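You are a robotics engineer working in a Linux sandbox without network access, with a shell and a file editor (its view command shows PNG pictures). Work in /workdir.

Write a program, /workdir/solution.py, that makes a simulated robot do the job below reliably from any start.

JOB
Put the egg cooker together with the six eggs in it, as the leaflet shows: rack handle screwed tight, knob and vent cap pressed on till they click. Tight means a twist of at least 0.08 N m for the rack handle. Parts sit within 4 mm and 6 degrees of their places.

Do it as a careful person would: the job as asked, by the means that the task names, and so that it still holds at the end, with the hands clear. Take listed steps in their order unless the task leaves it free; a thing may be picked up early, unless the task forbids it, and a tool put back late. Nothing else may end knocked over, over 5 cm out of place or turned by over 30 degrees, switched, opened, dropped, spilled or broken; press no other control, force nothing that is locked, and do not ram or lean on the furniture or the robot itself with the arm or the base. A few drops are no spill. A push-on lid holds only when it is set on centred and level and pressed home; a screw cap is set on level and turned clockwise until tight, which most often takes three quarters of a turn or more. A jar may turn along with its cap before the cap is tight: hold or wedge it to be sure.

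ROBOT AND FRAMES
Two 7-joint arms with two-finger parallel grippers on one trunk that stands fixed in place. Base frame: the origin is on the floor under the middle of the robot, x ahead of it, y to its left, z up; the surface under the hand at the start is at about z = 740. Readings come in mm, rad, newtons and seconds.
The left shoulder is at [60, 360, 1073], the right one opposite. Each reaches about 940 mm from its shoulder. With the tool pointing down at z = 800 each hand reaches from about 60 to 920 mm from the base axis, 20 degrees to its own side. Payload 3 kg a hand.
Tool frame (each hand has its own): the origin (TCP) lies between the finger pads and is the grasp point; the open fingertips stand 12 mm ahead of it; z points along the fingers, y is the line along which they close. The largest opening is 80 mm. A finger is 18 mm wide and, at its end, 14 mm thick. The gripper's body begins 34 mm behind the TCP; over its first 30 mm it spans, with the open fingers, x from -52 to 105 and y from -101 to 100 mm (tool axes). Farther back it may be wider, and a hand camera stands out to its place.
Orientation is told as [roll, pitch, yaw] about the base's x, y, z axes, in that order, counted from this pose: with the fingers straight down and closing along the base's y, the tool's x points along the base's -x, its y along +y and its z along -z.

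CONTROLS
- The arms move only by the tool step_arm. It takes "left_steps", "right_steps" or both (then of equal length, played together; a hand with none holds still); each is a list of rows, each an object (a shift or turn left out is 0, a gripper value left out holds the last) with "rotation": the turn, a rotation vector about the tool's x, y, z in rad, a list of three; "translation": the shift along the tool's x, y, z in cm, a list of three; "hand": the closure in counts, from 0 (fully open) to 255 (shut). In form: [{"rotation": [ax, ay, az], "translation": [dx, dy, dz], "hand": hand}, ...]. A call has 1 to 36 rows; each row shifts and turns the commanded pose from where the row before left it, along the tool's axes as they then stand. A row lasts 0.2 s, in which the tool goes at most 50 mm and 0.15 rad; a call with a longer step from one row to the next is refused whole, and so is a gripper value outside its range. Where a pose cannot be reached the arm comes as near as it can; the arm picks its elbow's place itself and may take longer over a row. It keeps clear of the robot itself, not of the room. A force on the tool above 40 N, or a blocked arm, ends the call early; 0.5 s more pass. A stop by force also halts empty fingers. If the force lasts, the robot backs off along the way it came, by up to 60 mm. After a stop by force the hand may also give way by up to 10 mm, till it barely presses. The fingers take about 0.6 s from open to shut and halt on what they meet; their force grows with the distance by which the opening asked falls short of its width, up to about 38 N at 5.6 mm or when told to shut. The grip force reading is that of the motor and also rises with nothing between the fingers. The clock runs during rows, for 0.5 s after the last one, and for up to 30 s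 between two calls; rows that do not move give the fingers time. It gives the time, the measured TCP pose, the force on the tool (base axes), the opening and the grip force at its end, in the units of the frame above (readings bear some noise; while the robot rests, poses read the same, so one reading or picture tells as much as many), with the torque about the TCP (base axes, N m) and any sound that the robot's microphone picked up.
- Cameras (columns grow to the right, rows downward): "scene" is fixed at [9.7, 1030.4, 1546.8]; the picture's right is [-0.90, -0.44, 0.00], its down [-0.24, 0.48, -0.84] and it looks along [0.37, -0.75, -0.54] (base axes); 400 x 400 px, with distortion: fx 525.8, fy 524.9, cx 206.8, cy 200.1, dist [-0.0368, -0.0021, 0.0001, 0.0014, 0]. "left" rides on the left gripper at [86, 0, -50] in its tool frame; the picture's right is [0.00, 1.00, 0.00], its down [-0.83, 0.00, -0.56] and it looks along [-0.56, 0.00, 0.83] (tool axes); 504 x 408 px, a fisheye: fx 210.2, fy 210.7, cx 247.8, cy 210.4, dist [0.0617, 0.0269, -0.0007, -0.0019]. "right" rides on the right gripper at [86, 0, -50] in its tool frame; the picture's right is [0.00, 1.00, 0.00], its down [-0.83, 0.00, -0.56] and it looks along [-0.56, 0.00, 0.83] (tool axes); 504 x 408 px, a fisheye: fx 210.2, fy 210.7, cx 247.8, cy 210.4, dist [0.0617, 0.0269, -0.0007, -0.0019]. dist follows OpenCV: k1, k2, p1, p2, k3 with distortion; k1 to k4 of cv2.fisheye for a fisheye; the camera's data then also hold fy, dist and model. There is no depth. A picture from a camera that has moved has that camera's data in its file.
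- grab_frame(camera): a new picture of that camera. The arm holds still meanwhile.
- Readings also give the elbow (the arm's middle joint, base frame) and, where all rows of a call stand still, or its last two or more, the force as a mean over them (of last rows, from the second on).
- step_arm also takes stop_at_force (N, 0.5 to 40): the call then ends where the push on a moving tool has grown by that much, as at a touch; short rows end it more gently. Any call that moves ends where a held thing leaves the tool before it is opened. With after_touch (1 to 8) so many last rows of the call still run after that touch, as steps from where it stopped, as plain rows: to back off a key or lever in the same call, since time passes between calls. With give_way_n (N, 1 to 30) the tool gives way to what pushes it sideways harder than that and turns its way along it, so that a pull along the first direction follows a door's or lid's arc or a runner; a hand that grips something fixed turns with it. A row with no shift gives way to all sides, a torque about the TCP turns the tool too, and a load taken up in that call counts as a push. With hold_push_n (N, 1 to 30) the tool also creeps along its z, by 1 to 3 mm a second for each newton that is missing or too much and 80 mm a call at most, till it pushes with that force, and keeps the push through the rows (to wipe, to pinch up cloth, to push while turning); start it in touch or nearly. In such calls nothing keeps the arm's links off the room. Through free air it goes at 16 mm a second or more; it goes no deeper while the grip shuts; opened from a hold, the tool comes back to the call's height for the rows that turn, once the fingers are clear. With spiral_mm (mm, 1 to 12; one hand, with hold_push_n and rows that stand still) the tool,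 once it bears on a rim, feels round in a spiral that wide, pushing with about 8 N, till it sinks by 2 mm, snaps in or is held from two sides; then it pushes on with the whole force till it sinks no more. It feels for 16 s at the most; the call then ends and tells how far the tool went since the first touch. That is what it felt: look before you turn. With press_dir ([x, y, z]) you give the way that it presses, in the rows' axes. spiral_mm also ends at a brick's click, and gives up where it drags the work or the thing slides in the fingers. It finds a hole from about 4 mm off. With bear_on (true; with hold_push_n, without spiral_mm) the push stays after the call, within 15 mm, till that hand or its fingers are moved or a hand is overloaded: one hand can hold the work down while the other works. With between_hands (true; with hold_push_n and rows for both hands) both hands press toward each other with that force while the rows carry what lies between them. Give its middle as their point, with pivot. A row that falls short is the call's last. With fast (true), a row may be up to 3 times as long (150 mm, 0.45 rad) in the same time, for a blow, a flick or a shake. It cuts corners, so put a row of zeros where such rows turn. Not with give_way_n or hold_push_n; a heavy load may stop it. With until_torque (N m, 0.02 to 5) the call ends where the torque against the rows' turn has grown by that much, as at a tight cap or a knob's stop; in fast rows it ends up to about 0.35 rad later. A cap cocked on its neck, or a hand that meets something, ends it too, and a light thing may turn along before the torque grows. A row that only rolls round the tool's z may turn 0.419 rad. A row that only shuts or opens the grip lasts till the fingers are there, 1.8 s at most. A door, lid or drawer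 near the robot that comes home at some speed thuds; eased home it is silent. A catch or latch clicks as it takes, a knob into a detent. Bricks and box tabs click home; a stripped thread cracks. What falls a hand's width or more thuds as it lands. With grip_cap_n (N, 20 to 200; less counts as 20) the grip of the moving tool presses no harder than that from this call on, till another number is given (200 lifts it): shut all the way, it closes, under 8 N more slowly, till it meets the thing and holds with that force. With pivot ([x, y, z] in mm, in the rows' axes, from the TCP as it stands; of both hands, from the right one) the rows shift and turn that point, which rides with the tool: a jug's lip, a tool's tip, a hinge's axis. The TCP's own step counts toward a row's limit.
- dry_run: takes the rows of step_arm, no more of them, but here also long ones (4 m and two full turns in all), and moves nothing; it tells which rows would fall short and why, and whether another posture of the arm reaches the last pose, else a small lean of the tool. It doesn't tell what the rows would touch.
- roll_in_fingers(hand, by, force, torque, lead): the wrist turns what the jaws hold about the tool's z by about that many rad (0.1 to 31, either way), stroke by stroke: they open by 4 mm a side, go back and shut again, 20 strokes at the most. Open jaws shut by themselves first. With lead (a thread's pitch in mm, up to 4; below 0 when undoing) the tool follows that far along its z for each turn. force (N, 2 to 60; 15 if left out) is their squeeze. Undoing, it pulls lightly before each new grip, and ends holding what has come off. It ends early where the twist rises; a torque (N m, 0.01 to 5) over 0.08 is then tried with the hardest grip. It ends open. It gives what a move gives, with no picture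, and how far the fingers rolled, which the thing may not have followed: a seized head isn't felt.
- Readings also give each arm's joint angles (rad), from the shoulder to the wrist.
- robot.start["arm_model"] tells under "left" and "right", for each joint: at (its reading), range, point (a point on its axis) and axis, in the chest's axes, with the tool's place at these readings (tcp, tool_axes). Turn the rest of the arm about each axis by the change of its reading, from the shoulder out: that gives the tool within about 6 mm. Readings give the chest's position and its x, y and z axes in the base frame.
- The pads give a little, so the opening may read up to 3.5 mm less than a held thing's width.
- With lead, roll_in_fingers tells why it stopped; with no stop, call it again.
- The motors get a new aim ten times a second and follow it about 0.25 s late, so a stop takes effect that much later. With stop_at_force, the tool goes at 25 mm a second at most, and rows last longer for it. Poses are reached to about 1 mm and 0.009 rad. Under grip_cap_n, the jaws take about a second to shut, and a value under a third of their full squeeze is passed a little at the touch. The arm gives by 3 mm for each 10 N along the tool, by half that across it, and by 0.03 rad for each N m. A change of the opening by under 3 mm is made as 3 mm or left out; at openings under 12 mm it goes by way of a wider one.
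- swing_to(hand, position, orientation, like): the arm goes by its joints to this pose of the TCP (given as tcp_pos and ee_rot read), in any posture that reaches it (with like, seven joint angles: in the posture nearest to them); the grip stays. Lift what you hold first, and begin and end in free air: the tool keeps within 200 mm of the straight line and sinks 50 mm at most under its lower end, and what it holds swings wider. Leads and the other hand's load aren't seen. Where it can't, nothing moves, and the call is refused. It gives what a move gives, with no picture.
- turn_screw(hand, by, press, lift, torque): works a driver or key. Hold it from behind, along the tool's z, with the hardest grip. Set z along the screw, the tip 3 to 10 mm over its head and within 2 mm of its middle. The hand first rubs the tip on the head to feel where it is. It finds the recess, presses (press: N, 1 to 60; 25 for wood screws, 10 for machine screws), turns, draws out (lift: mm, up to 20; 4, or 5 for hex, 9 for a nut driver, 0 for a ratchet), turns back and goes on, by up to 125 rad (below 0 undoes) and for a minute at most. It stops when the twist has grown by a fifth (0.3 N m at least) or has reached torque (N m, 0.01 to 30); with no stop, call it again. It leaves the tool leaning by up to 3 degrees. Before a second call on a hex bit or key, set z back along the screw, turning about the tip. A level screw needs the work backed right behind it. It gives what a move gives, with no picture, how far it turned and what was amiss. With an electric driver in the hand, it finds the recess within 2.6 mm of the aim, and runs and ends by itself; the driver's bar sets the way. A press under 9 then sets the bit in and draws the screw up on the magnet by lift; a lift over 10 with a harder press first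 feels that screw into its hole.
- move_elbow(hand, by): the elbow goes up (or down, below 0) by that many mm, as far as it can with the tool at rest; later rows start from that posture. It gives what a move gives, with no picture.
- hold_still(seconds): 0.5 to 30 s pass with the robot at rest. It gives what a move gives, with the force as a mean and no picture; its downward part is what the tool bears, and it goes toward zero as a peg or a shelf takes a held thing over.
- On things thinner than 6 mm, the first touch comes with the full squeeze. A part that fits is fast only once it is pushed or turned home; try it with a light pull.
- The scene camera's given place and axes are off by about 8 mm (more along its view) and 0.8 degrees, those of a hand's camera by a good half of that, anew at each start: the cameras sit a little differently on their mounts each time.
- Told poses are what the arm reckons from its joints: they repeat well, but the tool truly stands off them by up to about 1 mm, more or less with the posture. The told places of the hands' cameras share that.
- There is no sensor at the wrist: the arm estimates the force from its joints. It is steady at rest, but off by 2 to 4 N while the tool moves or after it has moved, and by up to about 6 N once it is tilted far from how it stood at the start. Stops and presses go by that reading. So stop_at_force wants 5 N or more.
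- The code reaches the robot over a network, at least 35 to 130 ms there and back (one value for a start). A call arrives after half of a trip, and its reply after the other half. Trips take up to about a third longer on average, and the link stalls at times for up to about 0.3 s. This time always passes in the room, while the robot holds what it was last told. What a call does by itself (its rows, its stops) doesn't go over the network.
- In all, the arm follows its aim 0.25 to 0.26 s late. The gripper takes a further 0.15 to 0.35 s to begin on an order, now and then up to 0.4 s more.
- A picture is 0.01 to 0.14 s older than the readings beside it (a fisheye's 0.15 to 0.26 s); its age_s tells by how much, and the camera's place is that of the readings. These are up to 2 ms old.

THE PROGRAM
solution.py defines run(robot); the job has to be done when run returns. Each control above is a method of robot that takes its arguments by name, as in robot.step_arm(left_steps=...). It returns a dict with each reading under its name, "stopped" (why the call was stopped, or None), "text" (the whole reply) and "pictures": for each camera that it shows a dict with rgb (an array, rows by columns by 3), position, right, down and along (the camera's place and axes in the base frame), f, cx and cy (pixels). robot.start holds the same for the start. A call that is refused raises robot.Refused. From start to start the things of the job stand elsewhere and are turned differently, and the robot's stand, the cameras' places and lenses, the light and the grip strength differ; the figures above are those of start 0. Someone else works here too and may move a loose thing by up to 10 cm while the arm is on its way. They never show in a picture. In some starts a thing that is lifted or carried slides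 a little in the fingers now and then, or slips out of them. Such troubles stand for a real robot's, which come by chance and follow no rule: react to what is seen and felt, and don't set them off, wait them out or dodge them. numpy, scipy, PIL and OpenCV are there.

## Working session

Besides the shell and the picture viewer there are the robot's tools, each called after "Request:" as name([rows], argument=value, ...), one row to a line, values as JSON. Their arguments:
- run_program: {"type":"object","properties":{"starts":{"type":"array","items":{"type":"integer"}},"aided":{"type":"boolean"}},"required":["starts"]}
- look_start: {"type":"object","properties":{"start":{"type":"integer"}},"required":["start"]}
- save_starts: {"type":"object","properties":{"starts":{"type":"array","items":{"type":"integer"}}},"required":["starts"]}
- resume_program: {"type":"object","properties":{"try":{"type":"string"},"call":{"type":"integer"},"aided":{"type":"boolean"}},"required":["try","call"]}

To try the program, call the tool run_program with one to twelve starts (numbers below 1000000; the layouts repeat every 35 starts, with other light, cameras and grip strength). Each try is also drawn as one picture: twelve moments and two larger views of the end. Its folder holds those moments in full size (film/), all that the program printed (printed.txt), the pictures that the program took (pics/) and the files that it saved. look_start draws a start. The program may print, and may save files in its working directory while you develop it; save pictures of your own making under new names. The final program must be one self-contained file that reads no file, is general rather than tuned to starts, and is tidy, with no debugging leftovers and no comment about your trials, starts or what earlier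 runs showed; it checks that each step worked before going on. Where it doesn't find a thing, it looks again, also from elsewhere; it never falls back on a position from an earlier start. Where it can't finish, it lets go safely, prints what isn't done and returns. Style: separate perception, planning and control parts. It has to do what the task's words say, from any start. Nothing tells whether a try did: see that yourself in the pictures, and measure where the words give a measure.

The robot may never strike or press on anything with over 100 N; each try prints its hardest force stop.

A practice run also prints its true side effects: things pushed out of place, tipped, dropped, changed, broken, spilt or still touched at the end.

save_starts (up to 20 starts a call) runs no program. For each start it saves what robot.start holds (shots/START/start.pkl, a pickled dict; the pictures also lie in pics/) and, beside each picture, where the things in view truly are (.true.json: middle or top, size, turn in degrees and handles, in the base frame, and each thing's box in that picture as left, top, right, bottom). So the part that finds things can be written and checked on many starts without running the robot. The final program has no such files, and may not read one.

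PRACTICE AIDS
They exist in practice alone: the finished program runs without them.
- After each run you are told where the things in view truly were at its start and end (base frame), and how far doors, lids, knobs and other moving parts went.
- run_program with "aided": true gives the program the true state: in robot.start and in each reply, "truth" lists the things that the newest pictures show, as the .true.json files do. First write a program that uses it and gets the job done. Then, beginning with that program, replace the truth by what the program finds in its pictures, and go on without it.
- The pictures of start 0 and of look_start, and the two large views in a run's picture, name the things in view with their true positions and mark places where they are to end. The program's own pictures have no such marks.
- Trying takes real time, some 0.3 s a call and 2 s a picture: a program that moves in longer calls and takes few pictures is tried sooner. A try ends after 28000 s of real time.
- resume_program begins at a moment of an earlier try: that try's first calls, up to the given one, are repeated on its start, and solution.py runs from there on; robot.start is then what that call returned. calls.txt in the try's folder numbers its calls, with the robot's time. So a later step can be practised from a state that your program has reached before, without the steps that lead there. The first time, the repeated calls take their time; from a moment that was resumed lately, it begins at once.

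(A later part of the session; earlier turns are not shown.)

Request:
run_program(starts=[112,113,114,115,116,117,118,119,120,121,122,123])

```text
start 112: the program ran to its end; ended at 740 s after 326 calls; force stops 0; side effects: none; picture: runs/026_start112/film.png
truly, at the start (base frame, mm): egg cooker base middle [547.0, 41.0, 768.0], turned -90.0 degrees; egg rack middle [500.0, 272.0, 765.0], turned 89.0 degrees; fresh egg middle [508.0, -185.0, 772.0], turned -98.0 degrees; fresh egg middle [580.0, -195.0, 772.0], turned -98.0 degrees; fresh egg middle [499.0, -247.0, 772.0], turned -98.0 degrees; fresh egg middle [571.0, -257.0, 772.0], turned -98.0 degrees; fresh egg middle [491.0, -308.0, 772.0], turned -98.0 degrees; fresh egg middle [562.0, -318.0, 772.0], turned -98.0 degrees; upper tier middle [722.0, 301.0, 799.0], turned -91.0 degrees; poaching cup middle [821.0, -45.0, 756.0], turned -40.0 degrees; poaching cup middle [796.0, 111.0, 756.0], turned 1.0 degrees; poaching cup middle [716.0, 60.0, 756.0], turned -10.0 degrees; poaching cup middle [723.0, -19.0, 756.0], turned -176.0 degrees; cooker lid middle [743.0, -276.0, 778.0], turned 6.0 degrees; water beaker middle [640.0, -115.0, 773.0], turned -74.0 degrees; rack handle middle [430.0, -108.0, 752.0], turned -76.0 degrees
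truly, at the end (base frame, mm): egg cooker base middle [545.0, 41.0, 768.0], turned -90.0 degrees; egg rack middle [578.0, 42.0, 805.0], turned 90.0 degrees; fresh egg middle [613.0, 42.0, 813.0], turned -100.0 degrees; fresh egg middle [543.0, 102.0, 813.0], turned -38.0 degrees; fresh egg middle [543.0, 42.0, 813.0], turned 79.0 degrees; fresh egg middle [613.0, -18.0, 813.0], turned -54.0 degrees; fresh egg middle [543.0, -18.0, 813.0], turned 6.0 degrees; upper tier middle [578.0, 42.0, 847.0], turned -89.0 degrees; poaching cup middle [545.0, 91.0, 878.0], turned 89.0 degrees; poaching cup middle [545.0, -8.0, 878.0], turned -168.0 degrees; poaching cup middle [610.0, 93.0, 878.0], turned -5.0 degrees; poaching cup middle [612.0, -9.0, 878.0], turned -171.0 degrees; cooker lid middle [578.0, 43.0, 914.0], turned 91.0 degrees; water beaker middle [464.0, 0.0, 787.0], turned -55.0 degrees; steam vent cap middle [578.0, 43.0, 954.0], turned -46.0 degrees; timer knob middle [467.0, 79.0, 779.0], turned -141.0 degrees

start 113: the program ran to its end; ended at 765 s after 311 calls; force stops 0; side effects: none; picture: runs/026_start113/film.png
truly, at the start (base frame, mm): egg cooker base middle [584.0, 44.0, 768.0], turned -91.0 degrees; egg rack middle [567.0, 287.0, 765.0], turned -95.0 degrees; fresh egg middle [533.0, -183.0, 772.0], turned -94.0 degrees; fresh egg middle [581.0, -104.0, 768.0], turned -87.0 degrees; fresh egg middle [530.0, -245.0, 772.0], turned -94.0 degrees; fresh egg middle [601.0, -249.0, 772.0], turned -94.0 degrees; fresh egg middle [526.0, -306.0, 772.0], turned -94.0 degrees; fresh egg middle [597.0, -311.0, 772.0], turned -94.0 degrees; upper tier middle [739.0, 295.0, 799.0], turned -86.0 degrees; poaching cup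 middle [756.0, 128.0, 756.0], turned -92.0 degrees; poaching cup middle [767.0, 40.0, 756.0], turned -90.0 degrees; poaching cup middle [806.0, -42.0, 756.0], turned 112.0 degrees; poaching cup middle [854.0, 63.0, 756.0], turned 126.0 degrees; cooker lid middle [776.0, -234.0, 778.0], turned -92.0 degrees; water beaker middle [638.0, -103.0, 773.0], turned -96.0 degrees; rack handle middle [482.0, -111.0, 762.0], turned -103.0 degrees
truly, at the end (base frame, mm): egg cooker base middle [585.0, 44.0, 768.0], turned -91.0 degrees; egg rack middle [617.0, 42.0, 805.0], turned -91.0 degrees; fresh egg middle [583.0, 103.0, 813.0], turned -51.0 degrees; fresh egg middle [582.0, 43.0, 813.0], turned -157.0 degrees; fresh egg middle [654.0, 102.0, 813.0], turned -86.0 degrees; fresh egg middle [581.0, -17.0, 813.0], turned -5.0 degrees; fresh egg middle [651.0, -19.0, 813.0], turned -149.0 degrees; fresh egg middle [652.0, 41.0, 813.0], turned -110.0 degrees; upper tier middle [619.0, 42.0, 847.0], turned -91.0 degrees; poaching cup middle [651.0, -9.0, 878.0], turned -83.0 degrees; poaching cup middle [653.0, 92.0, 878.0], turned -89.0 degrees; poaching cup middle [586.0, -8.0, 878.0], turned -55.0 degrees; poaching cup middle [854.0, 63.0, 756.0], turned 126.0 degrees; cooker lid middle [776.0, -234.0, 778.0], turned -92.0 degrees; water beaker middle [504.0, 5.0, 787.0], turned -78.0 degrees; steam vent cap middle [460.0, 220.0, 747.0], turned 166.0 degrees
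Stopped: there is no way to go on with the poaching cup. Not in place: poaching cup, lid, vent cap.

start 114: the program ran to its end; ended at 838 s after 367 calls; force stops 0; side effects: none; picture: runs/026_start114/film.png
truly, at the start (base frame, mm): egg cooker base middle [598.0, 40.0, 768.0], turned -90.0 degrees; egg rack middle [529.0, 308.0, 765.0], turned -88.0 degrees; fresh egg middle [580.0, -186.0, 772.0], turned -96.0 degrees; fresh egg middle [651.0, -193.0, 772.0], turned -96.0 degrees; fresh egg middle [574.0, -248.0, 772.0], turned -96.0 degrees; fresh egg middle [646.0, -255.0, 772.0], turned -96.0 degrees; fresh egg middle [568.0, -309.0, 772.0], turned -96.0 degrees; fresh egg middle [640.0, -316.0, 772.0], turned -96.0 degrees; upper tier middle [793.0, 291.0, 799.0], turned 161.0 degrees; poaching cup middle [781.0, 121.0, 756.0], turned -89.0 degrees; poaching cup middle [761.0, 29.0, 756.0], turned -85.0 degrees; poaching cup middle [766.0, -62.0, 756.0], turned -87.0 degrees; poaching cup middle [847.0, -75.0, 756.0], turned -98.0 degrees; cooker lid middle [817.0, -228.0, 778.0], turned -88.0 degrees; water beaker middle [598.0, -107.0, 773.0], turned 115.0 degrees; rack handle middle [698.0, -98.0, 752.0], turned 90.0 degrees
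truly, at the end (base frame, mm): egg cooker base middle [597.0, 40.0, 768.0], turned -90.0 degrees; egg rack middle [630.0, 40.0, 805.0], turned -89.0 degrees; fresh egg middle [595.0, 40.0, 813.0], turned 16.0 degrees; fresh egg middle [664.0, 41.0, 813.0], turned -159.0 degrees; fresh egg middle [666.0, -19.0, 813.0], turned -54.0 degrees; fresh egg middle [593.0, 100.0, 813.0], turned -145.0 degrees; fresh egg middle [596.0, -20.0, 813.0], turned -164.0 degrees; upper tier middle [630.0, 40.0, 847.0], turned 90.0 degrees; poaching cup middle [597.0, 90.0, 878.0], turned -153.0 degrees; poaching cup middle [662.0, 91.0, 878.0], turned -53.0 degrees; poaching cup middle [598.0, -11.0, 878.0], turned -159.0 degrees; poaching cup middle [665.0, -11.0, 878.0], turned 149.0 degrees; cooker lid middle [631.0, 39.0, 914.0], turned -89.0 degrees; water beaker middle [516.0, 0.0, 787.0], turned 164.0 degrees; steam vent cap middle [631.0, 39.0, 954.0], turned -11.0 degrees; timer knob middle [519.0, 78.0, 779.0], turned 141.0 degrees

start 115: the program ran to its end; ended at 707 s after 311 calls; force stops 0; side effects: none; picture: runs/026_start115/film.png
truly, at the start (base frame, mm): egg cooker base middle [497.0, -59.0, 768.0], turned -90.0 degrees; egg rack middle [471.0, 229.0, 765.0], turned -115.0 degrees; fresh egg middle [403.0, -285.0, 772.0], turned -83.0 degrees; fresh egg middle [654.0, -63.0, 768.0], turned -63.0 degrees; fresh egg middle [411.0, -347.0, 772.0], turned -83.0 degrees; fresh egg middle [760.0, -295.0, 768.0], turned 8.0 degrees; fresh egg middle [418.0, -408.0, 772.0], turned -83.0 degrees; fresh egg middle [490.0, -399.0, 772.0], turned -83.0 degrees; upper tier middle [713.0, 209.0, 799.0], turned 161.0 degrees; poaching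 cup middle [663.0, 45.0, 756.0], turned -116.0 degrees; poaching cup middle [753.0, 44.0, 756.0], turned 85.0 degrees; poaching cup middle [660.0, -156.0, 756.0], turned -92.0 degrees; poaching cup middle [781.0, -127.0, 756.0], turned 31.0 degrees; cooker lid middle [638.0, -335.0, 778.0], turned -89.0 degrees; water beaker middle [521.0, -209.0, 773.0], turned -82.0 degrees; rack handle middle [431.0, -206.0, 762.0], turned -96.0 degrees
truly, at the end (base frame, mm): egg cooker base middle [496.0, -61.0, 768.0], turned -89.0 degrees; egg rack middle [528.0, -60.0, 805.0], turned -88.0 degrees; fresh egg middle [491.0, -1.0, 813.0], turned -46.0 degrees; fresh egg middle [493.0, -61.0, 813.0], turned 67.0 degrees; fresh egg middle [495.0, -121.0, 813.0], turned 14.0 degrees; fresh egg middle [565.0, -118.0, 813.0], turned -1.0 degrees; upper tier middle [529.0, -60.0, 847.0], turned 91.0 degrees; poaching cup middle [564.0, -110.0, 878.0], turned -113.0 degrees; poaching cup middle [562.0, -9.0, 878.0], turned 97.0 degrees; poaching cup middle [496.0, -9.0, 878.0], turned -65.0 degrees; poaching cup middle [498.0, -111.0, 878.0], turned 15.0 degrees; cooker lid middle [529.0, -61.0, 914.0], turned -89.0 degrees; water beaker middle [415.0, -102.0, 787.0], turned -112.0 degrees; steam vent cap middle [529.0, -61.0, 954.0], turned -93.0 degrees; timer knob middle [417.0, -24.0, 779.0], turned 89.0 degrees; dye box middle [442.0, -505.0, 748.0], turned -2.0 degrees

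start 116: the program ran to its end; ended at 766 s after 338 calls; force stops 0; side effects: none; picture: runs/026_start116/film.png
truly, at the start (base frame, mm): egg cooker base middle [548.0, 40.0, 768.0], turned -90.0 degrees; egg rack middle [509.0, 314.0, 765.0], turned -11.0 degrees; fresh egg middle [399.0, -146.0, 768.0], turned -13.0 degrees; fresh egg middle [544.0, -179.0, 772.0], turned -86.0 degrees; fresh egg middle [477.0, -246.0, 772.0], turned -86.0 degrees; fresh egg middle [549.0, -241.0, 772.0], turned -86.0 degrees; fresh egg middle [416.0, -304.0, 768.0], turned -173.0 degrees; fresh egg middle [553.0, -302.0, 772.0], turned -86.0 degrees; upper tier middle [753.0, 292.0, 799.0], turned -101.0 degrees; poaching cup middle [727.0, 113.0, 756.0], turned -92.0 degrees; poaching cup middle [836.0, -210.0, 756.0], turned -157.0 degrees; poaching cup middle [817.0, 48.0, 756.0], turned -81.0 degrees; poaching cup middle [836.0, -90.0, 756.0], turned -89.0 degrees; cooker lid middle [687.0, -222.0, 778.0], turned -88.0 degrees; water beaker middle [698.0, 35.0, 773.0], turned 178.0 degrees; rack handle middle [495.0, -105.0, 762.0], turned -94.0 degrees
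truly, at the end (base frame, mm): egg cooker base middle [547.0, 42.0, 768.0], turned -90.0 degrees; egg rack middle [580.0, 42.0, 805.0], turned -90.0 degrees; fresh egg middle [615.0, 42.0, 813.0], turned 16.0 degrees; fresh egg middle [615.0, -18.0, 813.0], turned -54.0 degrees; fresh egg middle [545.0, -18.0, 813.0], turned -18.0 degrees; fresh egg middle [545.0, 42.0, 813.0], turned -28.0 degrees; fresh egg middle [544.0, 101.0, 813.0], turned 166.0 degrees; upper tier middle [581.0, 42.0, 847.0], turned -90.0 degrees; poaching cup middle [549.0, 91.0, 878.0], turned -75.0 degrees; poaching cup middle [548.0, -7.0, 878.0], turned -164.0 degrees; poaching cup middle [613.0, -8.0, 878.0], turned -93.0 degrees; poaching cup middle [613.0, 92.0, 878.0], turned -76.0 degrees; cooker lid middle [583.0, 42.0, 914.0], turned -90.0 degrees; water beaker middle [465.0, 3.0, 787.0], turned 177.0 degrees; steam vent cap middle [583.0, 42.0, 954.0], turned -94.0 degrees; timer knob middle [469.0, 80.0, 779.0], turned 26.0 degrees

start 117: the program ran to its end; ended at 825 s after 388 calls; force stops 0; side effects: none; picture: runs/026_start117/film.png
truly, at the start (base frame, mm): egg cooker base middle [498.0, 40.0, 768.0], turned -90.0 degrees; egg rack middle [482.0, 299.0, 765.0], turned -93.0 degrees; fresh egg middle [413.0, -166.0, 772.0], turned -84.0 degrees; fresh egg middle [666.0, -71.0, 768.0], turned 26.0 degrees; fresh egg middle [420.0, -228.0, 772.0], turned -84.0 degrees; fresh egg middle [491.0, -221.0, 772.0], turned -84.0 degrees; fresh egg middle [426.0, -290.0, 772.0], turned -84.0 degrees; fresh egg middle [497.0, -282.0, 772.0], turned -84.0 degrees; upper tier middle [657.0, 280.0, 799.0], turned -92.0 degrees; poaching cup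 middle [667.0, 130.0, 756.0], turned -90.0 degrees; poaching cup middle [768.0, -102.0, 756.0], turned 180.0 degrees; poaching cup middle [673.0, 14.0, 756.0], turned 165.0 degrees; poaching cup middle [786.0, -5.0, 756.0], turned 27.0 degrees; cooker lid middle [672.0, -244.0, 778.0], turned -9.0 degrees; water beaker middle [589.0, -99.0, 773.0], turned -177.0 degrees; rack handle middle [407.0, -95.0, 762.0], turned -90.0 degrees
truly, at the end (base frame, mm): egg cooker base middle [495.0, 41.0, 768.0], turned -90.0 degrees; egg rack middle [528.0, 40.0, 805.0], turned -90.0 degrees; fresh egg middle [493.0, 40.0, 813.0], turned 22.0 degrees; fresh egg middle [563.0, 40.0, 813.0], turned 28.0 degrees; fresh egg middle [563.0, -20.0, 812.0], turned -60.0 degrees; fresh egg middle [493.0, 100.0, 813.0], turned -5.0 degrees; fresh egg middle [493.0, -20.0, 813.0], turned 13.0 degrees; fresh egg middle [562.0, 100.0, 813.0], turned -24.0 degrees; upper tier middle [529.0, 41.0, 847.0], turned -90.0 degrees; poaching cup middle [496.0, 91.0, 878.0], turned -76.0 degrees; poaching cup middle [561.0, 92.0, 878.0], turned -175.0 degrees; poaching cup middle [495.0, -11.0, 878.0], turned 163.0 degrees; poaching cup middle [561.0, -9.0, 878.0], turned -35.0 degrees; cooker lid middle [529.0, 40.0, 914.0], turned -90.0 degrees; water beaker middle [414.0, 0.0, 787.0], turned -147.0 degrees; steam vent cap middle [529.0, 40.0, 954.0], turned 155.0 degrees

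start 118: the program ran to its end; ended at 816 s after 344 calls; force stops 0; side effects: none; picture: runs/026_start118/film.png
truly, at the start (base frame, mm): egg cooker base middle [547.0, -110.0, 768.0], turned -90.0 degrees; egg rack middle [493.0, 155.0, 765.0], turned -91.0 degrees; fresh egg middle [457.0, -326.0, 772.0], turned -96.0 degrees; fresh egg middle [529.0, -333.0, 772.0], turned -96.0 degrees; fresh egg middle [451.0, -388.0, 772.0], turned -96.0 degrees; fresh egg middle [523.0, -395.0, 772.0], turned -96.0 degrees; fresh egg middle [445.0, -450.0, 772.0], turned -96.0 degrees; fresh egg middle [517.0, -457.0, 772.0], turned -96.0 degrees; upper tier middle [720.0, 144.0, 799.0], turned 13.0 degrees; poaching cup middle [725.0, -7.0, 756.0], turned -107.0 degrees; poaching cup middle [706.0, -91.0, 756.0], turned -90.0 degrees; poaching cup middle [732.0, -202.0, 756.0], turned -80.0 degrees; poaching cup middle [812.0, -94.0, 756.0], turned -90.0 degrees; cooker lid middle [714.0, -375.0, 778.0], turned -89.0 degrees; water beaker middle [591.0, -257.0, 773.0], turned -87.0 degrees; rack handle middle [524.0, -255.0, 752.0], turned 158.0 degrees
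truly, at the end (base frame, mm): egg cooker base middle [547.0, -110.0, 768.0], turned -90.0 degrees; egg rack middle [579.0, -110.0, 805.0], turned -90.0 degrees; fresh egg middle [614.0, -170.0, 813.0], turned -48.0 degrees; fresh egg middle [544.0, -111.0, 813.0], turned 114.0 degrees; fresh egg middle [614.0, -50.0, 812.0], turned -30.0 degrees; fresh egg middle [614.0, -110.0, 813.0], turned -101.0 degrees; fresh egg middle [543.0, -51.0, 813.0], turned -14.0 degrees; fresh egg middle [544.0, -171.0, 813.0], turned -155.0 degrees; upper tier middle [579.0, -109.0, 847.0], turned 90.0 degrees; poaching cup middle [546.0, -60.0, 878.0], turned -85.0 degrees; poaching cup middle [612.0, -158.0, 878.0], turned -80.0 degrees; poaching cup middle [548.0, -159.0, 878.0], turned -96.0 degrees; poaching cup middle [611.0, -57.0, 878.0], turned -106.0 degrees; cooker lid middle [579.0, -107.0, 914.0], turned -90.0 degrees; water beaker middle [466.0, -151.0, 787.0], turned -127.0 degrees; steam vent cap middle [579.0, -107.0, 954.0], turned -109.0 degrees

start 119: the program ran to its end; ended at 806 s after 344 calls; force stops 0; side effects: none; picture: runs/026_start119/film.png
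truly, at the start (base frame, mm): egg cooker base middle [503.0, -6.0, 768.0], turned -90.0 degrees; egg rack middle [523.0, 286.0, 765.0], turned 179.0 degrees; fresh egg middle [375.0, -237.0, 768.0], turned -86.0 degrees; fresh egg middle [498.0, -248.0, 772.0], turned -94.0 degrees; fresh egg middle [422.0, -305.0, 772.0], turned -94.0 degrees; fresh egg middle [758.0, -181.0, 768.0], turned -173.0 degrees; fresh egg middle [417.0, -367.0, 772.0], turned -94.0 degrees; fresh egg middle [772.0, -283.0, 768.0], turned -31.0 degrees; upper tier middle [714.0, 241.0, 799.0], turned -87.0 degrees; poaching cup middle [718.0, 71.0, 756.0], turned -88.0 degrees; poaching cup middle [668.0, -20.0, 756.0], turned -75.0 degrees; poaching cup middle [667.0, -100.0, 756.0], turned -90.0 degrees; poaching cup middle [767.0, -36.0, 756.0], turned -84.0 degrees; cooker lid middle [637.0, -272.0, 778.0], turned -88.0 degrees; water beaker middle [530.0, -176.0, 773.0], turned -87.0 degrees; rack handle middle [455.0, -157.0, 752.0], turned -81.0 degrees
truly, at the end (base frame, mm): egg cooker base middle [501.0, -6.0, 768.0], turned -90.0 degrees; egg rack middle [534.0, -5.0, 805.0], turned 90.0 degrees; fresh egg middle [499.0, -66.0, 813.0], turned -152.0 degrees; fresh egg middle [569.0, 55.0, 813.0], turned -4.0 degrees; fresh egg middle [570.0, -65.0, 813.0], turned -58.0 degrees; fresh egg middle [569.0, -5.0, 813.0], turned -164.0 degrees; fresh egg middle [499.0, 54.0, 813.0], turned -21.0 degrees; fresh egg middle [499.0, -6.0, 813.0], turned 109.0 degrees; upper tier middle [535.0, -5.0, 847.0], turned -90.0 degrees; poaching cup middle [568.0, -56.0, 878.0], turned -120.0 degrees; poaching cup middle [502.0, 46.0, 878.0], turned -86.0 degrees; poaching cup middle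 [504.0, -56.0, 878.0], turned 7.0 degrees; poaching cup middle [568.0, 46.0, 878.0], turned -75.0 degrees; cooker lid middle [535.0, -4.0, 914.0], turned -90.0 degrees; water beaker middle [420.0, -46.0, 787.0], turned -67.0 degrees; steam vent cap middle [535.0, -4.0, 954.0], turned -26.0 degrees

start 120: the program ran to its end; ended at 800 s after 348 calls; force stops 0; side effects: none; picture: runs/026_start120/film.png
truly, at the start (base frame, mm): egg cooker base middle [547.0, -110.0, 768.0], turned -90.0 degrees; egg rack middle [556.0, 151.0, 765.0], turned -97.0 degrees; fresh egg middle [475.0, -351.0, 772.0], turned -85.0 degrees; fresh egg middle [547.0, -345.0, 772.0], turned -85.0 degrees; fresh egg middle [480.0, -413.0, 772.0], turned -85.0 degrees; fresh egg middle [552.0, -407.0, 772.0], turned -85.0 degrees; fresh egg middle [401.0, -468.0, 768.0], turned 66.0 degrees; fresh egg middle [557.0, -469.0, 772.0], turned -85.0 degrees; upper tier middle [774.0, 144.0, 799.0], turned 85.0 degrees; poaching cup middle [723.0, -26.0, 756.0], turned -92.0 degrees; poaching cup middle [738.0, -103.0, 756.0], turned -87.0 degrees; poaching cup middle [704.0, -210.0, 756.0], turned -89.0 degrees; poaching cup middle [820.0, -199.0, 756.0], turned -86.0 degrees; cooker lid middle [762.0, -383.0, 778.0], turned -79.0 degrees; water beaker middle [534.0, -251.0, 773.0], turned -19.0 degrees; rack handle middle [438.0, -251.0, 752.0], turned 151.0 degrees
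truly, at the end (base frame, mm): egg cooker base middle [546.0, -111.0, 768.0], turned -89.0 degrees; egg rack middle [578.0, -112.0, 805.0], turned -88.0 degrees; fresh egg middle [615.0, -171.0, 813.0], turned -19.0 degrees; fresh egg middle [545.0, -173.0, 813.0], turned -168.0 degrees; fresh egg middle [613.0, -111.0, 813.0], turned -16.0 degrees; fresh egg middle [611.0, -51.0, 813.0], turned -82.0 degrees; fresh egg middle [543.0, -113.0, 813.0], turned 67.0 degrees; fresh egg middle [541.0, -53.0, 812.0], turned 32.0 degrees; upper tier middle [578.0, -111.0, 847.0], turned 91.0 degrees; poaching cup middle [610.0, -59.0, 878.0], turned -68.0 degrees; poaching cup middle [547.0, -162.0, 878.0], turned -69.0 degrees; poaching cup middle [611.0, -161.0, 878.0], turned -161.0 degrees; poaching cup middle [545.0, -60.0, 878.0], turned -85.0 degrees; cooker lid middle [578.0, -112.0, 914.0], turned -89.0 degrees; water beaker middle [466.0, -152.0, 787.0], turned -50.0 degrees; steam vent cap middle [578.0, -112.0, 954.0], turned -98.0 degrees

start 121: the program ran to its end; ended at 854 s after 381 calls; force stops 0; side effects: none; picture: runs/026_start121/film.png
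truly, at the start (base frame, mm): egg cooker base middle [447.0, -110.0, 768.0], turned -90.0 degrees; egg rack middle [381.0, 139.0, 765.0], turned -87.0 degrees; fresh egg middle [376.0, -334.0, 772.0], turned -99.0 degrees; fresh egg middle [447.0, -346.0, 772.0], turned -99.0 degrees; fresh egg middle [366.0, -396.0, 772.0], turned -99.0 degrees; fresh egg middle [437.0, -407.0, 772.0], turned -99.0 degrees; fresh egg middle [356.0, -457.0, 772.0], turned -99.0 degrees; fresh egg middle [428.0, -468.0, 772.0], turned -99.0 degrees; upper tier middle [585.0, 146.0, 799.0], turned -88.0 degrees; poaching cup middle [701.0, -192.0, 756.0], turned -163.0 degrees; poaching cup middle [655.0, -100.0, 756.0], turned -122.0 degrees; poaching cup middle [712.0, -301.0, 756.0], turned -171.0 degrees; poaching cup middle [725.0, 85.0, 756.0], turned 98.0 degrees; cooker lid middle [579.0, -360.0, 778.0], turned -91.0 degrees; water beaker middle [317.0, -264.0, 773.0], turned -156.0 degrees; rack handle middle [434.0, -248.0, 752.0], turned 175.0 degrees
truly, at the end (base frame, mm): egg cooker base middle [446.0, -110.0, 768.0], turned -90.0 degrees; egg rack middle [479.0, -109.0, 805.0], turned -88.0 degrees; fresh egg middle [512.0, -48.0, 813.0], turned -109.0 degrees; fresh egg middle [516.0, -168.0, 813.0], turned -42.0 degrees; fresh egg middle [442.0, -50.0, 813.0], turned -76.0 degrees; fresh egg middle [446.0, -170.0, 813.0], turned -157.0 degrees; fresh egg middle [444.0, -110.0, 813.0], turned 163.0 degrees; fresh egg middle [514.0, -108.0, 813.0], turned -17.0 degrees; upper tier middle [479.0, -111.0, 847.0], turned -89.0 degrees; poaching cup middle [446.0, -162.0, 878.0], turned -162.0 degrees; poaching cup middle [446.0, -61.0, 878.0], turned -158.0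 degrees; poaching cup middle [512.0, -61.0, 878.0], turned -165.0 degrees; poaching cup middle [511.0, -162.0, 878.0], turned 98.0 degrees; cooker lid middle [477.0, -110.0, 914.0], turned -89.0 degrees; water beaker middle [365.0, -152.0, 787.0], turned -156.0 degrees; steam vent cap middle [477.0, -110.0, 954.0], turned -86.0 degrees

start 122: the program ran to its end; ended at 753 s after 329 calls; force stops 0; side effects: none; picture: runs/026_start122/film.png
truly, at the start (base frame, mm): egg cooker base middle [494.0, 51.0, 768.0], turned -90.0 degrees; egg rack middle [457.0, 290.0, 765.0], turned -87.0 degrees; fresh egg middle [434.0, -188.0, 772.0], turned -92.0 degrees; fresh egg middle [506.0, -191.0, 772.0], turned -92.0 degrees; fresh egg middle [432.0, -250.0, 772.0], turned -92.0 degrees; fresh egg middle [499.0, -112.0, 768.0], turned -11.0 degrees; fresh egg middle [348.0, -297.0, 768.0], turned 152.0 degrees; fresh egg middle [501.0, -315.0, 772.0], turned -92.0 degrees; upper tier middle [625.0, 280.0, 799.0], turned -89.0 degrees; poaching cup middle [759.0, 313.0, 756.0], turned -100.0 degrees; poaching cup middle [661.0, -70.0, 756.0], turned 105.0 degrees; poaching cup middle [777.0, -189.0, 756.0], turned -173.0 degrees; poaching cup middle [672.0, 59.0, 756.0], turned 76.0 degrees; cooker lid middle [634.0, -230.0, 778.0], turned -91.0 degrees; water beaker middle [772.0, -82.0, 773.0], turned 20.0 degrees; rack handle middle [404.0, -107.0, 762.0], turned -98.0 degrees
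truly, at the end (base frame, mm): egg cooker base middle [492.0, 52.0, 768.0], turned -90.0 degrees; egg rack middle [524.0, 52.0, 805.0], turned -89.0 degrees; fresh egg middle [560.0, -8.0, 813.0], turned -135.0 degrees; fresh egg middle [490.0, -8.0, 813.0], turned -107.0 degrees; fresh egg middle [489.0, 52.0, 813.0], turned -35.0 degrees; fresh egg middle [559.0, 52.0, 813.0], turned 132.0 degrees; fresh egg middle [489.0, 112.0, 813.0], turned -26.0 degrees; upper tier middle [526.0, 53.0, 847.0], turned -90.0 degrees; poaching cup middle [558.0, 2.0, 878.0], turned -101.0 degrees; poaching cup middle [493.0, 104.0, 878.0], turned 132.0 degrees; poaching cup middle [493.0, 2.0, 878.0], turned -168.0 degrees; poaching cup middle [559.0, 104.0, 878.0], turned 80.0 degrees; cooker lid middle [527.0, 54.0, 914.0], turned -90.0 degrees; water beaker middle [410.0, 12.0, 787.0], turned 20.0 degrees; steam vent cap middle [527.0, 54.0, 954.0], turned 67.0 degrees; timer knob middle [414.0, 90.0, 779.0], turned -31.0 degrees

start 123: the program ran to its end; ended at 1580 s after 658 calls; force stops 1, the hardest at 40 N; side effects: none; picture: runs/026_start123/film.png
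truly, at the start (base frame, mm): egg cooker base middle [553.0, 54.0, 768.0], turned -87.0 degrees; egg rack middle [500.0, 299.0, 765.0], turned -88.0 degrees; fresh egg middle [458.0, -177.0, 772.0], turned -86.0 degrees; fresh egg middle [530.0, -172.0, 772.0], turned -86.0 degrees; fresh egg middle [437.0, -100.0, 768.0], turned 87.0 degrees; fresh egg middle [534.0, -234.0, 772.0], turned -86.0 degrees; fresh egg middle [466.0, -301.0, 772.0], turned -86.0 degrees; fresh egg middle [538.0, -296.0, 772.0], turned -86.0 degrees; upper tier middle [739.0, 304.0, 799.0], turned 15.0 degrees; poaching cup middle [733.0, 130.0, 756.0], turned 103.0 degrees; poaching cup middle [711.0, -17.0, 756.0], turned -90.0 degrees; poaching cup middle [806.0, 14.0, 756.0], turned -74.0 degrees; poaching cup middle [836.0, -72.0, 756.0], turned -6.0 degrees; cooker lid middle [713.0, -242.0, 778.0], turned 105.0 degrees; water beaker middle [590.0, -90.0, 773.0], turned -92.0 degrees; rack handle middle [525.0, -91.0, 752.0], turned 27.0 degrees
truly, at the end (base frame, mm): egg cooker base middle [553.0, 54.0, 768.0], turned -87.0 degrees; egg rack middle [585.0, 55.0, 805.0], turned -86.0 degrees; fresh egg middle [624.0, -2.0, 813.0], turned -29.0 degrees; fresh egg middle [456.0, -136.0, 760.0], turned 67.0 degrees; fresh egg middle [619.0, 57.0, 813.0], turned 143.0 degrees; fresh egg middle [554.0, -8.0, 813.0], turned -19.0 degrees; fresh egg middle [550.0, 52.0, 813.0], turned 62.0 degrees; fresh egg middle [615.0, 117.0, 813.0], turned 28.0 degrees; upper tier middle [739.0, 304.0, 799.0], turned 15.0 degrees; poaching cup middle [733.0, 130.0, 756.0], turned 103.0 degrees; poaching cup middle [711.0, -17.0, 756.0], turned -90.0 degrees; poaching cup middle [806.0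, 14.0, 756.0], turned -74.0 degrees; poaching cup middle [836.0, -72.0, 756.0], turned -6.0 degrees; cooker lid middle [713.0, -242.0, 778.0], turned 105.0 degrees; water beaker middle [474.0, 9.0, 787.0], turned -40.0 degrees; rack handle middle [585.0, 55.0, 843.0], turned 70.0 degrees
Stopped: the rack isn't where it was. Not in place: egg, upper tier, poaching cup, lid, vent cap.
```

```bash
cd /workdir; grep -n '^>' runs/026_start113/log.txt | grep -v '  locate\|  held\|  lean\|  touch' | tail -40 | cut -c1-220
```

```text
128:> SEATED rack handle True [ 0.7 -0.3  4.1] 0.4 q3 -0.244
136:>   roll 18.71 True [617.8  43.4 859.1] None
145:> plan egg seat left 22.5 [(18.0, array([ 582., -106.,  773.]), 20, -81), (6.0, array([580.,  43., 818.]), 20, -151)]
165:> SEATED egg True [-0.1  -0.1   0.93] 0.9 q3 0.253
172:> LEAN 3.0
173:> plan egg seat right 19.7 [(6.0, array([ 598., -310.,  776.]), 10, 45), (4.5, array([653.,  43., 818.]), 10, 29)]
194:> SEATED egg True [0.1  0.1  0.53] 2.5 q3 0.145
201:> LEAN 4.0
202:> plan egg seat right 24.6 [(6.0, array([ 534., -183.,  776.]), 0, 36), (12.0, array([583., 103., 818.]), 0, 79)]
222:> SEATED egg True [-0.5  -0.4   0.83] 1.1 q3 0.326
229:> LEAN 0.4
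230:> plan egg seat right 21.5 [(4.5, array([ 531., -244.,  776.]), 10, 38), (9.0, array([654., 101., 818.]), 10, 49)]
250:> SEATED egg True [-0.6   0.3   1.13] 0.8 q3 0.143
257:> LEAN 1.3
258:> plan egg seat right 24.7 [(6.0, array([ 602., -249.,  776.]), 0, 10), (12.0, array([581., -19., 817.]), 0, 99)]
278:> SEATED egg True [-1.2   0.   -0.47] 1.3 q3 0.372
285:> LEAN 1.2
286:> plan egg seat right 22.2 [(4.5, array([ 527., -306.,  776.]), 10, 4), (9.0, array([652., -20., 818.]), 10, -51)]
307:> SEATED egg True [-0.3   0.3  -0.47] 0.5 q3 -0.033
314:> LEAN 3.1
315:> plan upper tier seat left 27.5 [(18.0, array([739., 294., 846.]), 0, 4), (18.0, array([617.,  44., 895.]), 0, -1)]
326:>   ENDS [-29, 91] [ 0.55  0.15 -0.82]
327:>   OTHERWISE egg 0.49 0.7 145
330:>   OTHERWISE egg 0.61 0.64 15
332:>   ENDS [-64, 81] [ 0.81  0.01 -0.58]
333:>   OTHERWISE egg 0.51 0.31 126
335:>   OTHERWISE egg 0.62 0.7 28
365:> SEATED upper tier True [ 0.4 -0.7  0.8] 0.2 q3 0.003
366:> plan poaching cup seat left 21.0 [(9.0, array([756., 127., 777.]), 0, -129), (4.5, array([651.,  -8., 900.]), 0, -121)]
386:> SEATED poaching cup True [-0.  -0.4  0.6] 0.4 q3 0.372
387:> plan poaching cup seat left 21.0 [(12.0, array([767.,  40., 777.]), 0, -162), (4.5, array([652.,  93., 900.]), 0, -161)]
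407:> SEATED poaching cup True [-0.1 -0.   2.2] 0.2 q3 0.508
408:> plan poaching cup seat right 19.2 [(18.0, array([805., -43., 777.]), 10, 26), (6.0, array([588.,  -3., 899.]), 10, 219)]
429:> SEATED poaching cup True [-0.   0.4 -0.3] 0.9 q3 0.646
430:> TROUBLE there is no way to go on with the poaching cup
438:> TROUBLE there is no way to go on with the poaching cup
446:> TROUBLE there is no way to go on with the poaching cup
454:> TROUBLE there is no way to go on with the poaching cup
490:> TROUBLE there is no way to go on with the poaching cup
498:> TROUBLE there is no way to go on with the poaching cup
```

```bash
cd /workdir; grep -n '^>' runs/026_start123/log.txt | grep -v '  locate\|  held\|  lean\|  touch' | cut -c1-200 | tail -90
```

```text
35:> plan timer knob seat left 23.7 [(18.0, array([806.,  82., 757.]), 0, -60), (12.0, array([473.,  88., 786.]), 0, -17)]
54:>   pressed True [ 0.4  0.6 -0.5]
60:> SEATED timer knob True [ 0.2  0.5 -0.5] 0.9 q3 0.126
61:> plan water beaker seat left 27.9 [(18.0, array([590., -90., 796.]), 0, -70), (18.0, array([473.,  10., 811.]), 0, -17)]
81:> SEATED water beaker True [-0.2 -0.   0.3] 0.7 q3 0.131
82:> plan rack seat left 28.3 [(18.0, array([501., 298., 774.]), 0, 2), (18.0, array([585.,  56., 814.]), 0, 3)]
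108:> SEATED rack True [-0.  -0.4  0.1] 0.1 q3 0.031
109:> plan egg SHIFT left 25.2 [(6.0, array([ 530., -173.,  776.]), 0, -49), (18.0, array([445., 255., 773.]), 0, -49)]
118:> TROUBLE stopped in row 7 (left hand): the held thing left the tool; the commanded pose is now the measured one
120:> TROUBLE the egg slipped out of the fingers
134:> guesses rack handle [(0.96, array([505., -49., 753.]), 78), (0.66, array([508., -52., 761.]), 40), (0.62, array([481., -38., 763.]), 115), (0.55, array([541., -36., 819.]), 141)]
143:> EXAMINED rack handle 0.64 [505. -49. 753.] [505.  -47.7 752.9] 79
144:> guesses egg [(1.16, array([542., -92., 763.]), 59), (0.3, array([448., -57., 771.]), 89)]
153:>   ENDS [32126, -24537] [-0.16  0.99 -0.05]
154:> EXAMINED egg 0.76 [542. -92. 763.] [541.6 -89.8 761.8] 93
155:> plan rack handle SHIFT right 9.3 [(4.5, array([491., -42., 782.]), 0, 100), (4.5, array([453., -56., 782.]), 0, 100)]
161:> TROUBLE the rack handle can't be taken where it lies
174:> guesses rack handle [(1.0, array([498., -80., 754.]), 81), (0.62, array([499., -82., 765.]), 45), (0.58, array([534., -33., 814.]), 175), (0.42, array([519.,  34., 802.]), 12)]
183:> EXAMINED rack handle 0.57 [498. -80. 754.] [497.7 -78.8 752.5] 79
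184:> guesses egg [(0.67, array([532., -92., 767.]), 97), (0.3, array([437., -40., 766.]), 2), (0.27, array([ 493., -123.,  758.]), 89), (0.15, array([ 411., -246.,  767.]), 97)]
196:>   ENDS [7928, -7339] [-0.13  0.98 -0.13]
197:> EXAMINED egg 0.74 [532. -92. 767.] [536.7 -89.2 761.1] 97
198:> plan egg SHIFT right 28.2 [(18.0, array([ 437., -101.,  767.]), 0, 60), (18.0, array([430., 240., 767.]), 0, 60)]
227:> EXAMINED egg 0.7 [430. 240. 768.] [430.  241.5 768.1] 0
228:> plan rack handle seat left 19.0 [(4.5, array([487., -67., 761.]), 14, -54), (18.0, array([587.,  49., 860.]), 70, -77)]
243:>   threaded 4.8 [-0.1 -0.3  4.8]
249:> SEATED rack handle True [ 0.7 -0.4  3.7] 2.9 q3 -0.452
256:>   roll 18.012 True [584.7  55.8 858.3] None
265:> plan egg seat left 23.1 [(18.0, array([432., 241., 773.]), 20, -22), (6.0, array([622.,  61., 818.]), 20, 34)]
285:> SEATED egg True [-0.2  -0.3   0.13] 0.9 q3 0.283
292:> LEAN 1.8
293:> plan egg seat right 18.5 [(4.5, array([ 468., -301.,  776.]), 10, 7), (4.5, array([549.,  54., 818.]), 10, 154)]
315:> SEATED egg True [ 0.1  -0.1   0.23] 1.4 q3 0.543
322:> LEAN 1.7
323:> plan egg seat right 24.8 [(6.0, array([ 458., -178.,  776.]), 0, 27), (12.0, array([624.,  -3., 818.]), 0, 84)]
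343:> SEATED egg True [ 0.1   1.4  -0.77] 1.8 q3 0.414
350:> LEAN 2.4
351:> plan egg seat right 22.9 [(6.0, array([ 533., -234.,  776.]), 0, 46), (6.0, array([553.,  -8., 818.]), 0, 114)]
371:> SEATED egg True [-0.2   0.6  -0.37] 2.4 q3 0.595
378:> LEAN 3.3
379:> plan egg seat right 23.3 [(6.0, array([ 538., -296.,  775.]), 0, 10), (9.0, array([615., 116., 818.]), 0, 114)]
400:> SEATED egg True [-0.2   0.7  -1.27] 3.9 q3 0.569
407:> LEAN 4.5
408:> plan egg seat left 24.8 [(12.0, array([616., 116., 818.]), 4, -76), (9.0, array([615., 116., 818.]), 0, -66)]
430:> SEATED egg True [ 0.3  -1.1  -0.17] 0.5 q3 0.293
437:> LEAN 0.9
438:> plan egg SHIFT right 24.9 [(12.0, array([537., -90., 761.]), 4, 98), (12.0, array([ 431., -151.,  761.]), 13, 128)]
467:>   ENDS [-4936, 5374] [-0.38  0.47 -0.8 ]
468:> EXAMINED egg 0.71 [ 430. -151.  761.] [ 419.8 -142.8  765.9] 143
469:> plan egg SHIFT right 22.8 [(18.0, array([ 420., -143.,  767.]), 3, -50), (9.0, array([ 429., -149.,  761.]), 53, 129)]
496:>   ENDS [-2538, 7753] [ 0.47 -0.76  0.45]
497:> EXAMINED egg 0.71 [ 430. -150.  761.] [ 428.4 -150.4  762.6] 63
498:> plan egg seat left 20.4 [(9.0, array([ 430., -153.,  767.]), 33, -58), (6.0, array([544., 117., 817.]), 30, -56)]
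508:> TROUBLE stopped in row 4 (left hand): the held thing left the tool; the commanded pose is now the measured one
510:> TROUBLE the egg slipped out of the fingers
520:> guesses egg [(1.24, array([ 456., -138.,  763.]), 90), (0.27, array([436., -90., 765.]), 82), (0.2, array([ 420., -242.,  777.]), 15)]
531:>   ENDS [8332, -2627] [ 0.92 -0.37 -0.12]
532:> EXAMINED egg 0.73 [ 456. -138.  763.] [ 455.2 -138.1  762.1] 97
533:> plan egg seat right 18.0 [(12.0, array([ 456., -138.,  768.]), 17, 158), (4.5, array([542., 114., 813.]), 80, 144)]
542:> TROUBLE the hand didn't get round the egg
553:> plan egg seat right 18.1 [(12.0, array([ 456., -139.,  767.]), 17, 153), (4.5, array([542., 113., 813.]), 80, 144)]
563:> TROUBLE the hand didn't get round the egg
608:> plan egg seat right 16.7 [(12.0, array([ 458., -141.,  767.]), 17, 146), (3.0, array([542., 114., 813.]), 80, 144)]
617:> TROUBLE the hand didn't get round the egg
628:> plan egg seat right 18.1 [(12.0, array([ 456., -139.,  767.]), 17, 150), (4.5, array([542., 114., 813.]), 80, 144)]
637:> TROUBLE the hand didn't get round the egg
649:> plan egg seat right 18.0 [(12.0, array([ 455., -139.,  768.]), 17, 151), (4.5, array([541., 114., 813.]), 80, 134)]
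657:> TROUBLE the hand didn't get round the egg
667:> plan egg seat right 18.1 [(12.0, array([ 456., -139.,  767.]), 17, 154), (4.5, array([540., 113., 813.]), 80, 144)]
675:> TROUBLE the hand didn't get round the egg
720:> plan egg seat right 15.9 [(9.0, array([ 456., -142.,  767.]), 17, 162), (3.0, array([541., 114., 813.]), 80, 144)]
728:> TROUBLE the hand didn't get round the egg
739:> plan egg seat right 13.0 [(12.0, array([ 456., -139.,  768.]), 17, 155), (4.5, array([541., 115., 813.]), 80, 134)]
747:> TROUBLE the hand didn't get round the egg
758:> plan egg seat right 13.1 [(12.0, array([ 456., -139.,  768.]), 17, 154), (4.5, array([541., 114., 813.]), 80, 144)]
766:> TROUBLE the hand didn't get round the egg
778:> plan egg seat right 13.1 [(12.0, array([ 456., -139.,  767.]), 17, 153), (4.5, array([541., 114., 813.]), 80, 144)]
786:> TROUBLE the hand didn't get round the egg
832:> plan egg seat right 10.9 [(9.0, array([ 456., -141.,  767.]), 17, 161), (3.0, array([541., 114., 813.]), 80, 144)]
841:> TROUBLE the hand didn't get round the egg
852:> plan egg seat right 13.0 [(12.0, array([ 456., -138.,  767.]), 17, 158), (4.5, array([541., 114., 813.]), 80, 144)]
860:> TROUBLE the hand didn't get round the egg
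871:> plan egg seat right 13.0 [(12.0, array([ 456., -139.,  767.]), 17, 152), (4.5, array([542., 114., 813.]), 80, 134)]
879:> TROUBLE the hand didn't get round the egg
890:> plan egg seat right 13.0 [(12.0, array([ 456., -139.,  767.]), 17, 157), (4.5, array([541., 113., 813.]), 80, 144)]
898:> TROUBLE the hand didn't get round the egg
943:> plan egg seat left 11.6 [(9.0, array([ 460., -143.,  767.]), 37, -27), (3.0, array([545., 115., 815.]), 60, -76)]
957:> TROUBLE the rack isn't where it was
979:>   ENDS [11782, -8800] [ 0.91 -0.39 -0.14]
980:> EXAMINED egg 0.69 [ 457. -135.  760.] [ 455.4 -136.6  761. ] 98
```

```bash
cd /workdir; cat src/e_kin.py
```

```text
# =============================================================================
# Planning
# =============================================================================

FINGERS_DOWN = np.diag([-1.0, 1.0, -1.0])
WRIST = 207.0  # how far the wrist's middle lies behind the tool's centre


def hand_turn(yaw, pitch=0.0):
    """Tool axes for fingers that point down, lean by pitch about their closing line, and are turned by yaw."""
    return about_z(yaw) @ turn([0, pitch, 0]) @ FINGERS_DOWN


class Kinematics:
    """One arm's joints, from the model that the robot tells."""

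    def __init__(self, side, start):
        model = start["arm_model"][side]
        chest = Pose(start["chest position"], np.array(start["chest axes"]).T)
        self.sign = 1 if side == "left" else -1
        self.zero = np.array(model["at"])
        self.low, self.high = np.array(model["range"]).T
        self.points = chest.to_world(model["point"])
        self.axes = unit(np.array(model["axis"]) @ chest.R.T)
        self.tool = chest @ Pose(model["tcp"], np.array(model["tool_axes"]).T)
        self.shoulder = self.points[0]

    def forward(self, joints):
        """The tool's pose and each joint's point and axis."""
        chain, points, axes = Pose(), [], []
        for point, axis, angle in zip(self.points, self.axes, joints - self.zero):
            points.append(chain.to_world(point))
            axes.append(chain.R @ axis)
            rotation = turn(axis * angle)
            chain = chain @ Pose(point - rotation @ point, rotation)
        return chain @ self.tool, np.array(points), np.array(axes)

    def bearing(self, point):
        return math.atan2(point[1] - self.shoulder[1], point[0] - self.shoulder[0])

    def middle_yaw(self, point):
        """The tool's yaw at the point with the wrist in the middle of its range."""
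        return self.bearing(point) - self.sign * math.pi / 4

    def split(self, pose):
        """The tool's lean as a rotation vector, and its yaw as the wrist has to count it."""
        lean, middle = swing_between(-UP, pose.axis), self.middle_yaw(pose.p)
        return turn_vector(lean), middle + wrap(Pose(R=lean.T @ pose.R @ FINGERS_DOWN).yaw - middle)

    def _change(self, start, end):
        """Lean and yaw at the start and their changes up to the end; a small turn is made the short way round."""
        (lean0, yaw0), (lean1, yaw1) = self.split(start), self.split(end)
        small = start.angle_to(end) < 0.5 and np.linalg.norm(end.p - start.p) < 80
        return lean0, yaw0, lean1 - lean0, wrap(yaw1 - yaw0) if small else yaw1 - yaw0

    def between(self, start, end, shares, arc=False):
        """Poses on the way from start to end, straight or in an arc round the shoulder, as the wrist can turn."""
        lean, yaw, leaning, turning = self._change(start, end)
        places = [start.p + s * (end.p - start.p) for s in shares]
        if arc:
            sweep = self.bearing(end.p) - self.bearing(start.p)
            first, last = start.p - self.shoulder, about_z(-sweep) @ (end.p - self.shoulder)
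            places = [self.shoulder + about_z(s * sweep) @ (first + s * (last - first)) for s in shares]
        return [Pose(p, turn(lean + s * leaning) @ hand_turn(yaw + s * turning)) for p, s in zip(places, shares)]

    def steps_between(self, start, end, stride, arc=False):
        """How many steps the way takes, each at most stride mm long and turning the tool by at most 0.135 rad."""
        _, _, leaning, turning = self._change(start, end)
        way = [pose.p for pose in self.between(start, end, np.linspace(0, 1, 9), arc)]
        length = 8 * np.linalg.norm(np.diff(way, axis=0), axis=1).max()
        return math.ceil(max(length / stride, math.hypot(np.linalg.norm(leaning), turning) / 0.135, 1))

    def reach(self, pose):
        """Joint angles for a pose that the arm can come to from fingers down by leaning the hand, or None."""
        lean, yaw = self.split(pose)
        if abs(yaw - self.middle_yaw(pose.p)) > 2.75:
            return None
        count = 1 + int(np.linalg.norm(lean) / 0.45) if np.linalg.norm(lean) > 0.9 else 1
        joints = None
        for step in self.between(Pose(pose.p, hand_turn(yaw)), pose, np.arange(1, count + 1) / count):
            before, joints = joints, self.solve(step, joints)
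            if joints is None or before is not None and np.abs(joints - before).max() > 0.8:
                return None
        return joints

    def solve(self, pose, seed=None):
        """Joint angles with the elbow up that reach the pose well inside their ranges, or None."""
        wrist = pose.p - WRIST * pose.axis
        own, other = wrist - self.shoulder, wrist - self.shoulder * (1, -1, 1)
        if np.linalg.norm(own) > 810 or np.linalg.norm(own[:2]) < 290 or np.linalg.norm(other) < 300:
            return None
        if seed is None:
            bearing = self.bearing(wrist)
            seed = [-self.sign * bearing, 0.3, 0, 2.0, 0, 0.85, self.sign * (self.split(pose)[1] - bearing)]
        joints = np.array(seed, float)
        for _ in range(30):
            tool, points, axes = self.forward(joints)
            error = np.concatenate([(pose.p - tool.p) / 300, cv2.Rodrigues(pose.R @ tool.R.T)[0].ravel(),
                                    [-0.3 * joints[2]]])
            if np.linalg.norm(error[:6]) < 2e-3 and abs(joints[2]) < 0.05:
                inside = np.minimum(joints - self.low, self.high - joints)
                return joints if inside.min() > 0.1 and inside[6] > 0.25 and joints[3] > 0.56 else None
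            slopes = np.vstack([np.cross(axes, tool.p - points).T / 300, axes.T, 0.3 * np.eye(7)[2]])
            step = np.linalg.solve(slopes.T @ slopes + 1e-3 * np.eye(7), slopes.T @ error)
            joints += step * min(1, 0.5 / np.abs(step).max())
        return None

    def balls(self, joints):
        """Centres and radii of balls that enclose the wrist and the forearm."""
        tool, points, axes = self.forward(joints)
        elbow, wrist = points[3], points[4]
        centres = [tool.p - 150 * tool.axis, tool.p - WRIST * tool.axis, tool.p - 250 * tool.axis,
                   wrist - 45 * axes[5], wrist + 45 * axes[5]]
        centres += [wrist + s * (elbow - wrist) for s in (0.2, 0.4, 0.6, 0.8, 1.0)]
        return np.array(centres), np.array([58, 58, 55, 68, 68, 85, 80, 80, 80, 85])
```

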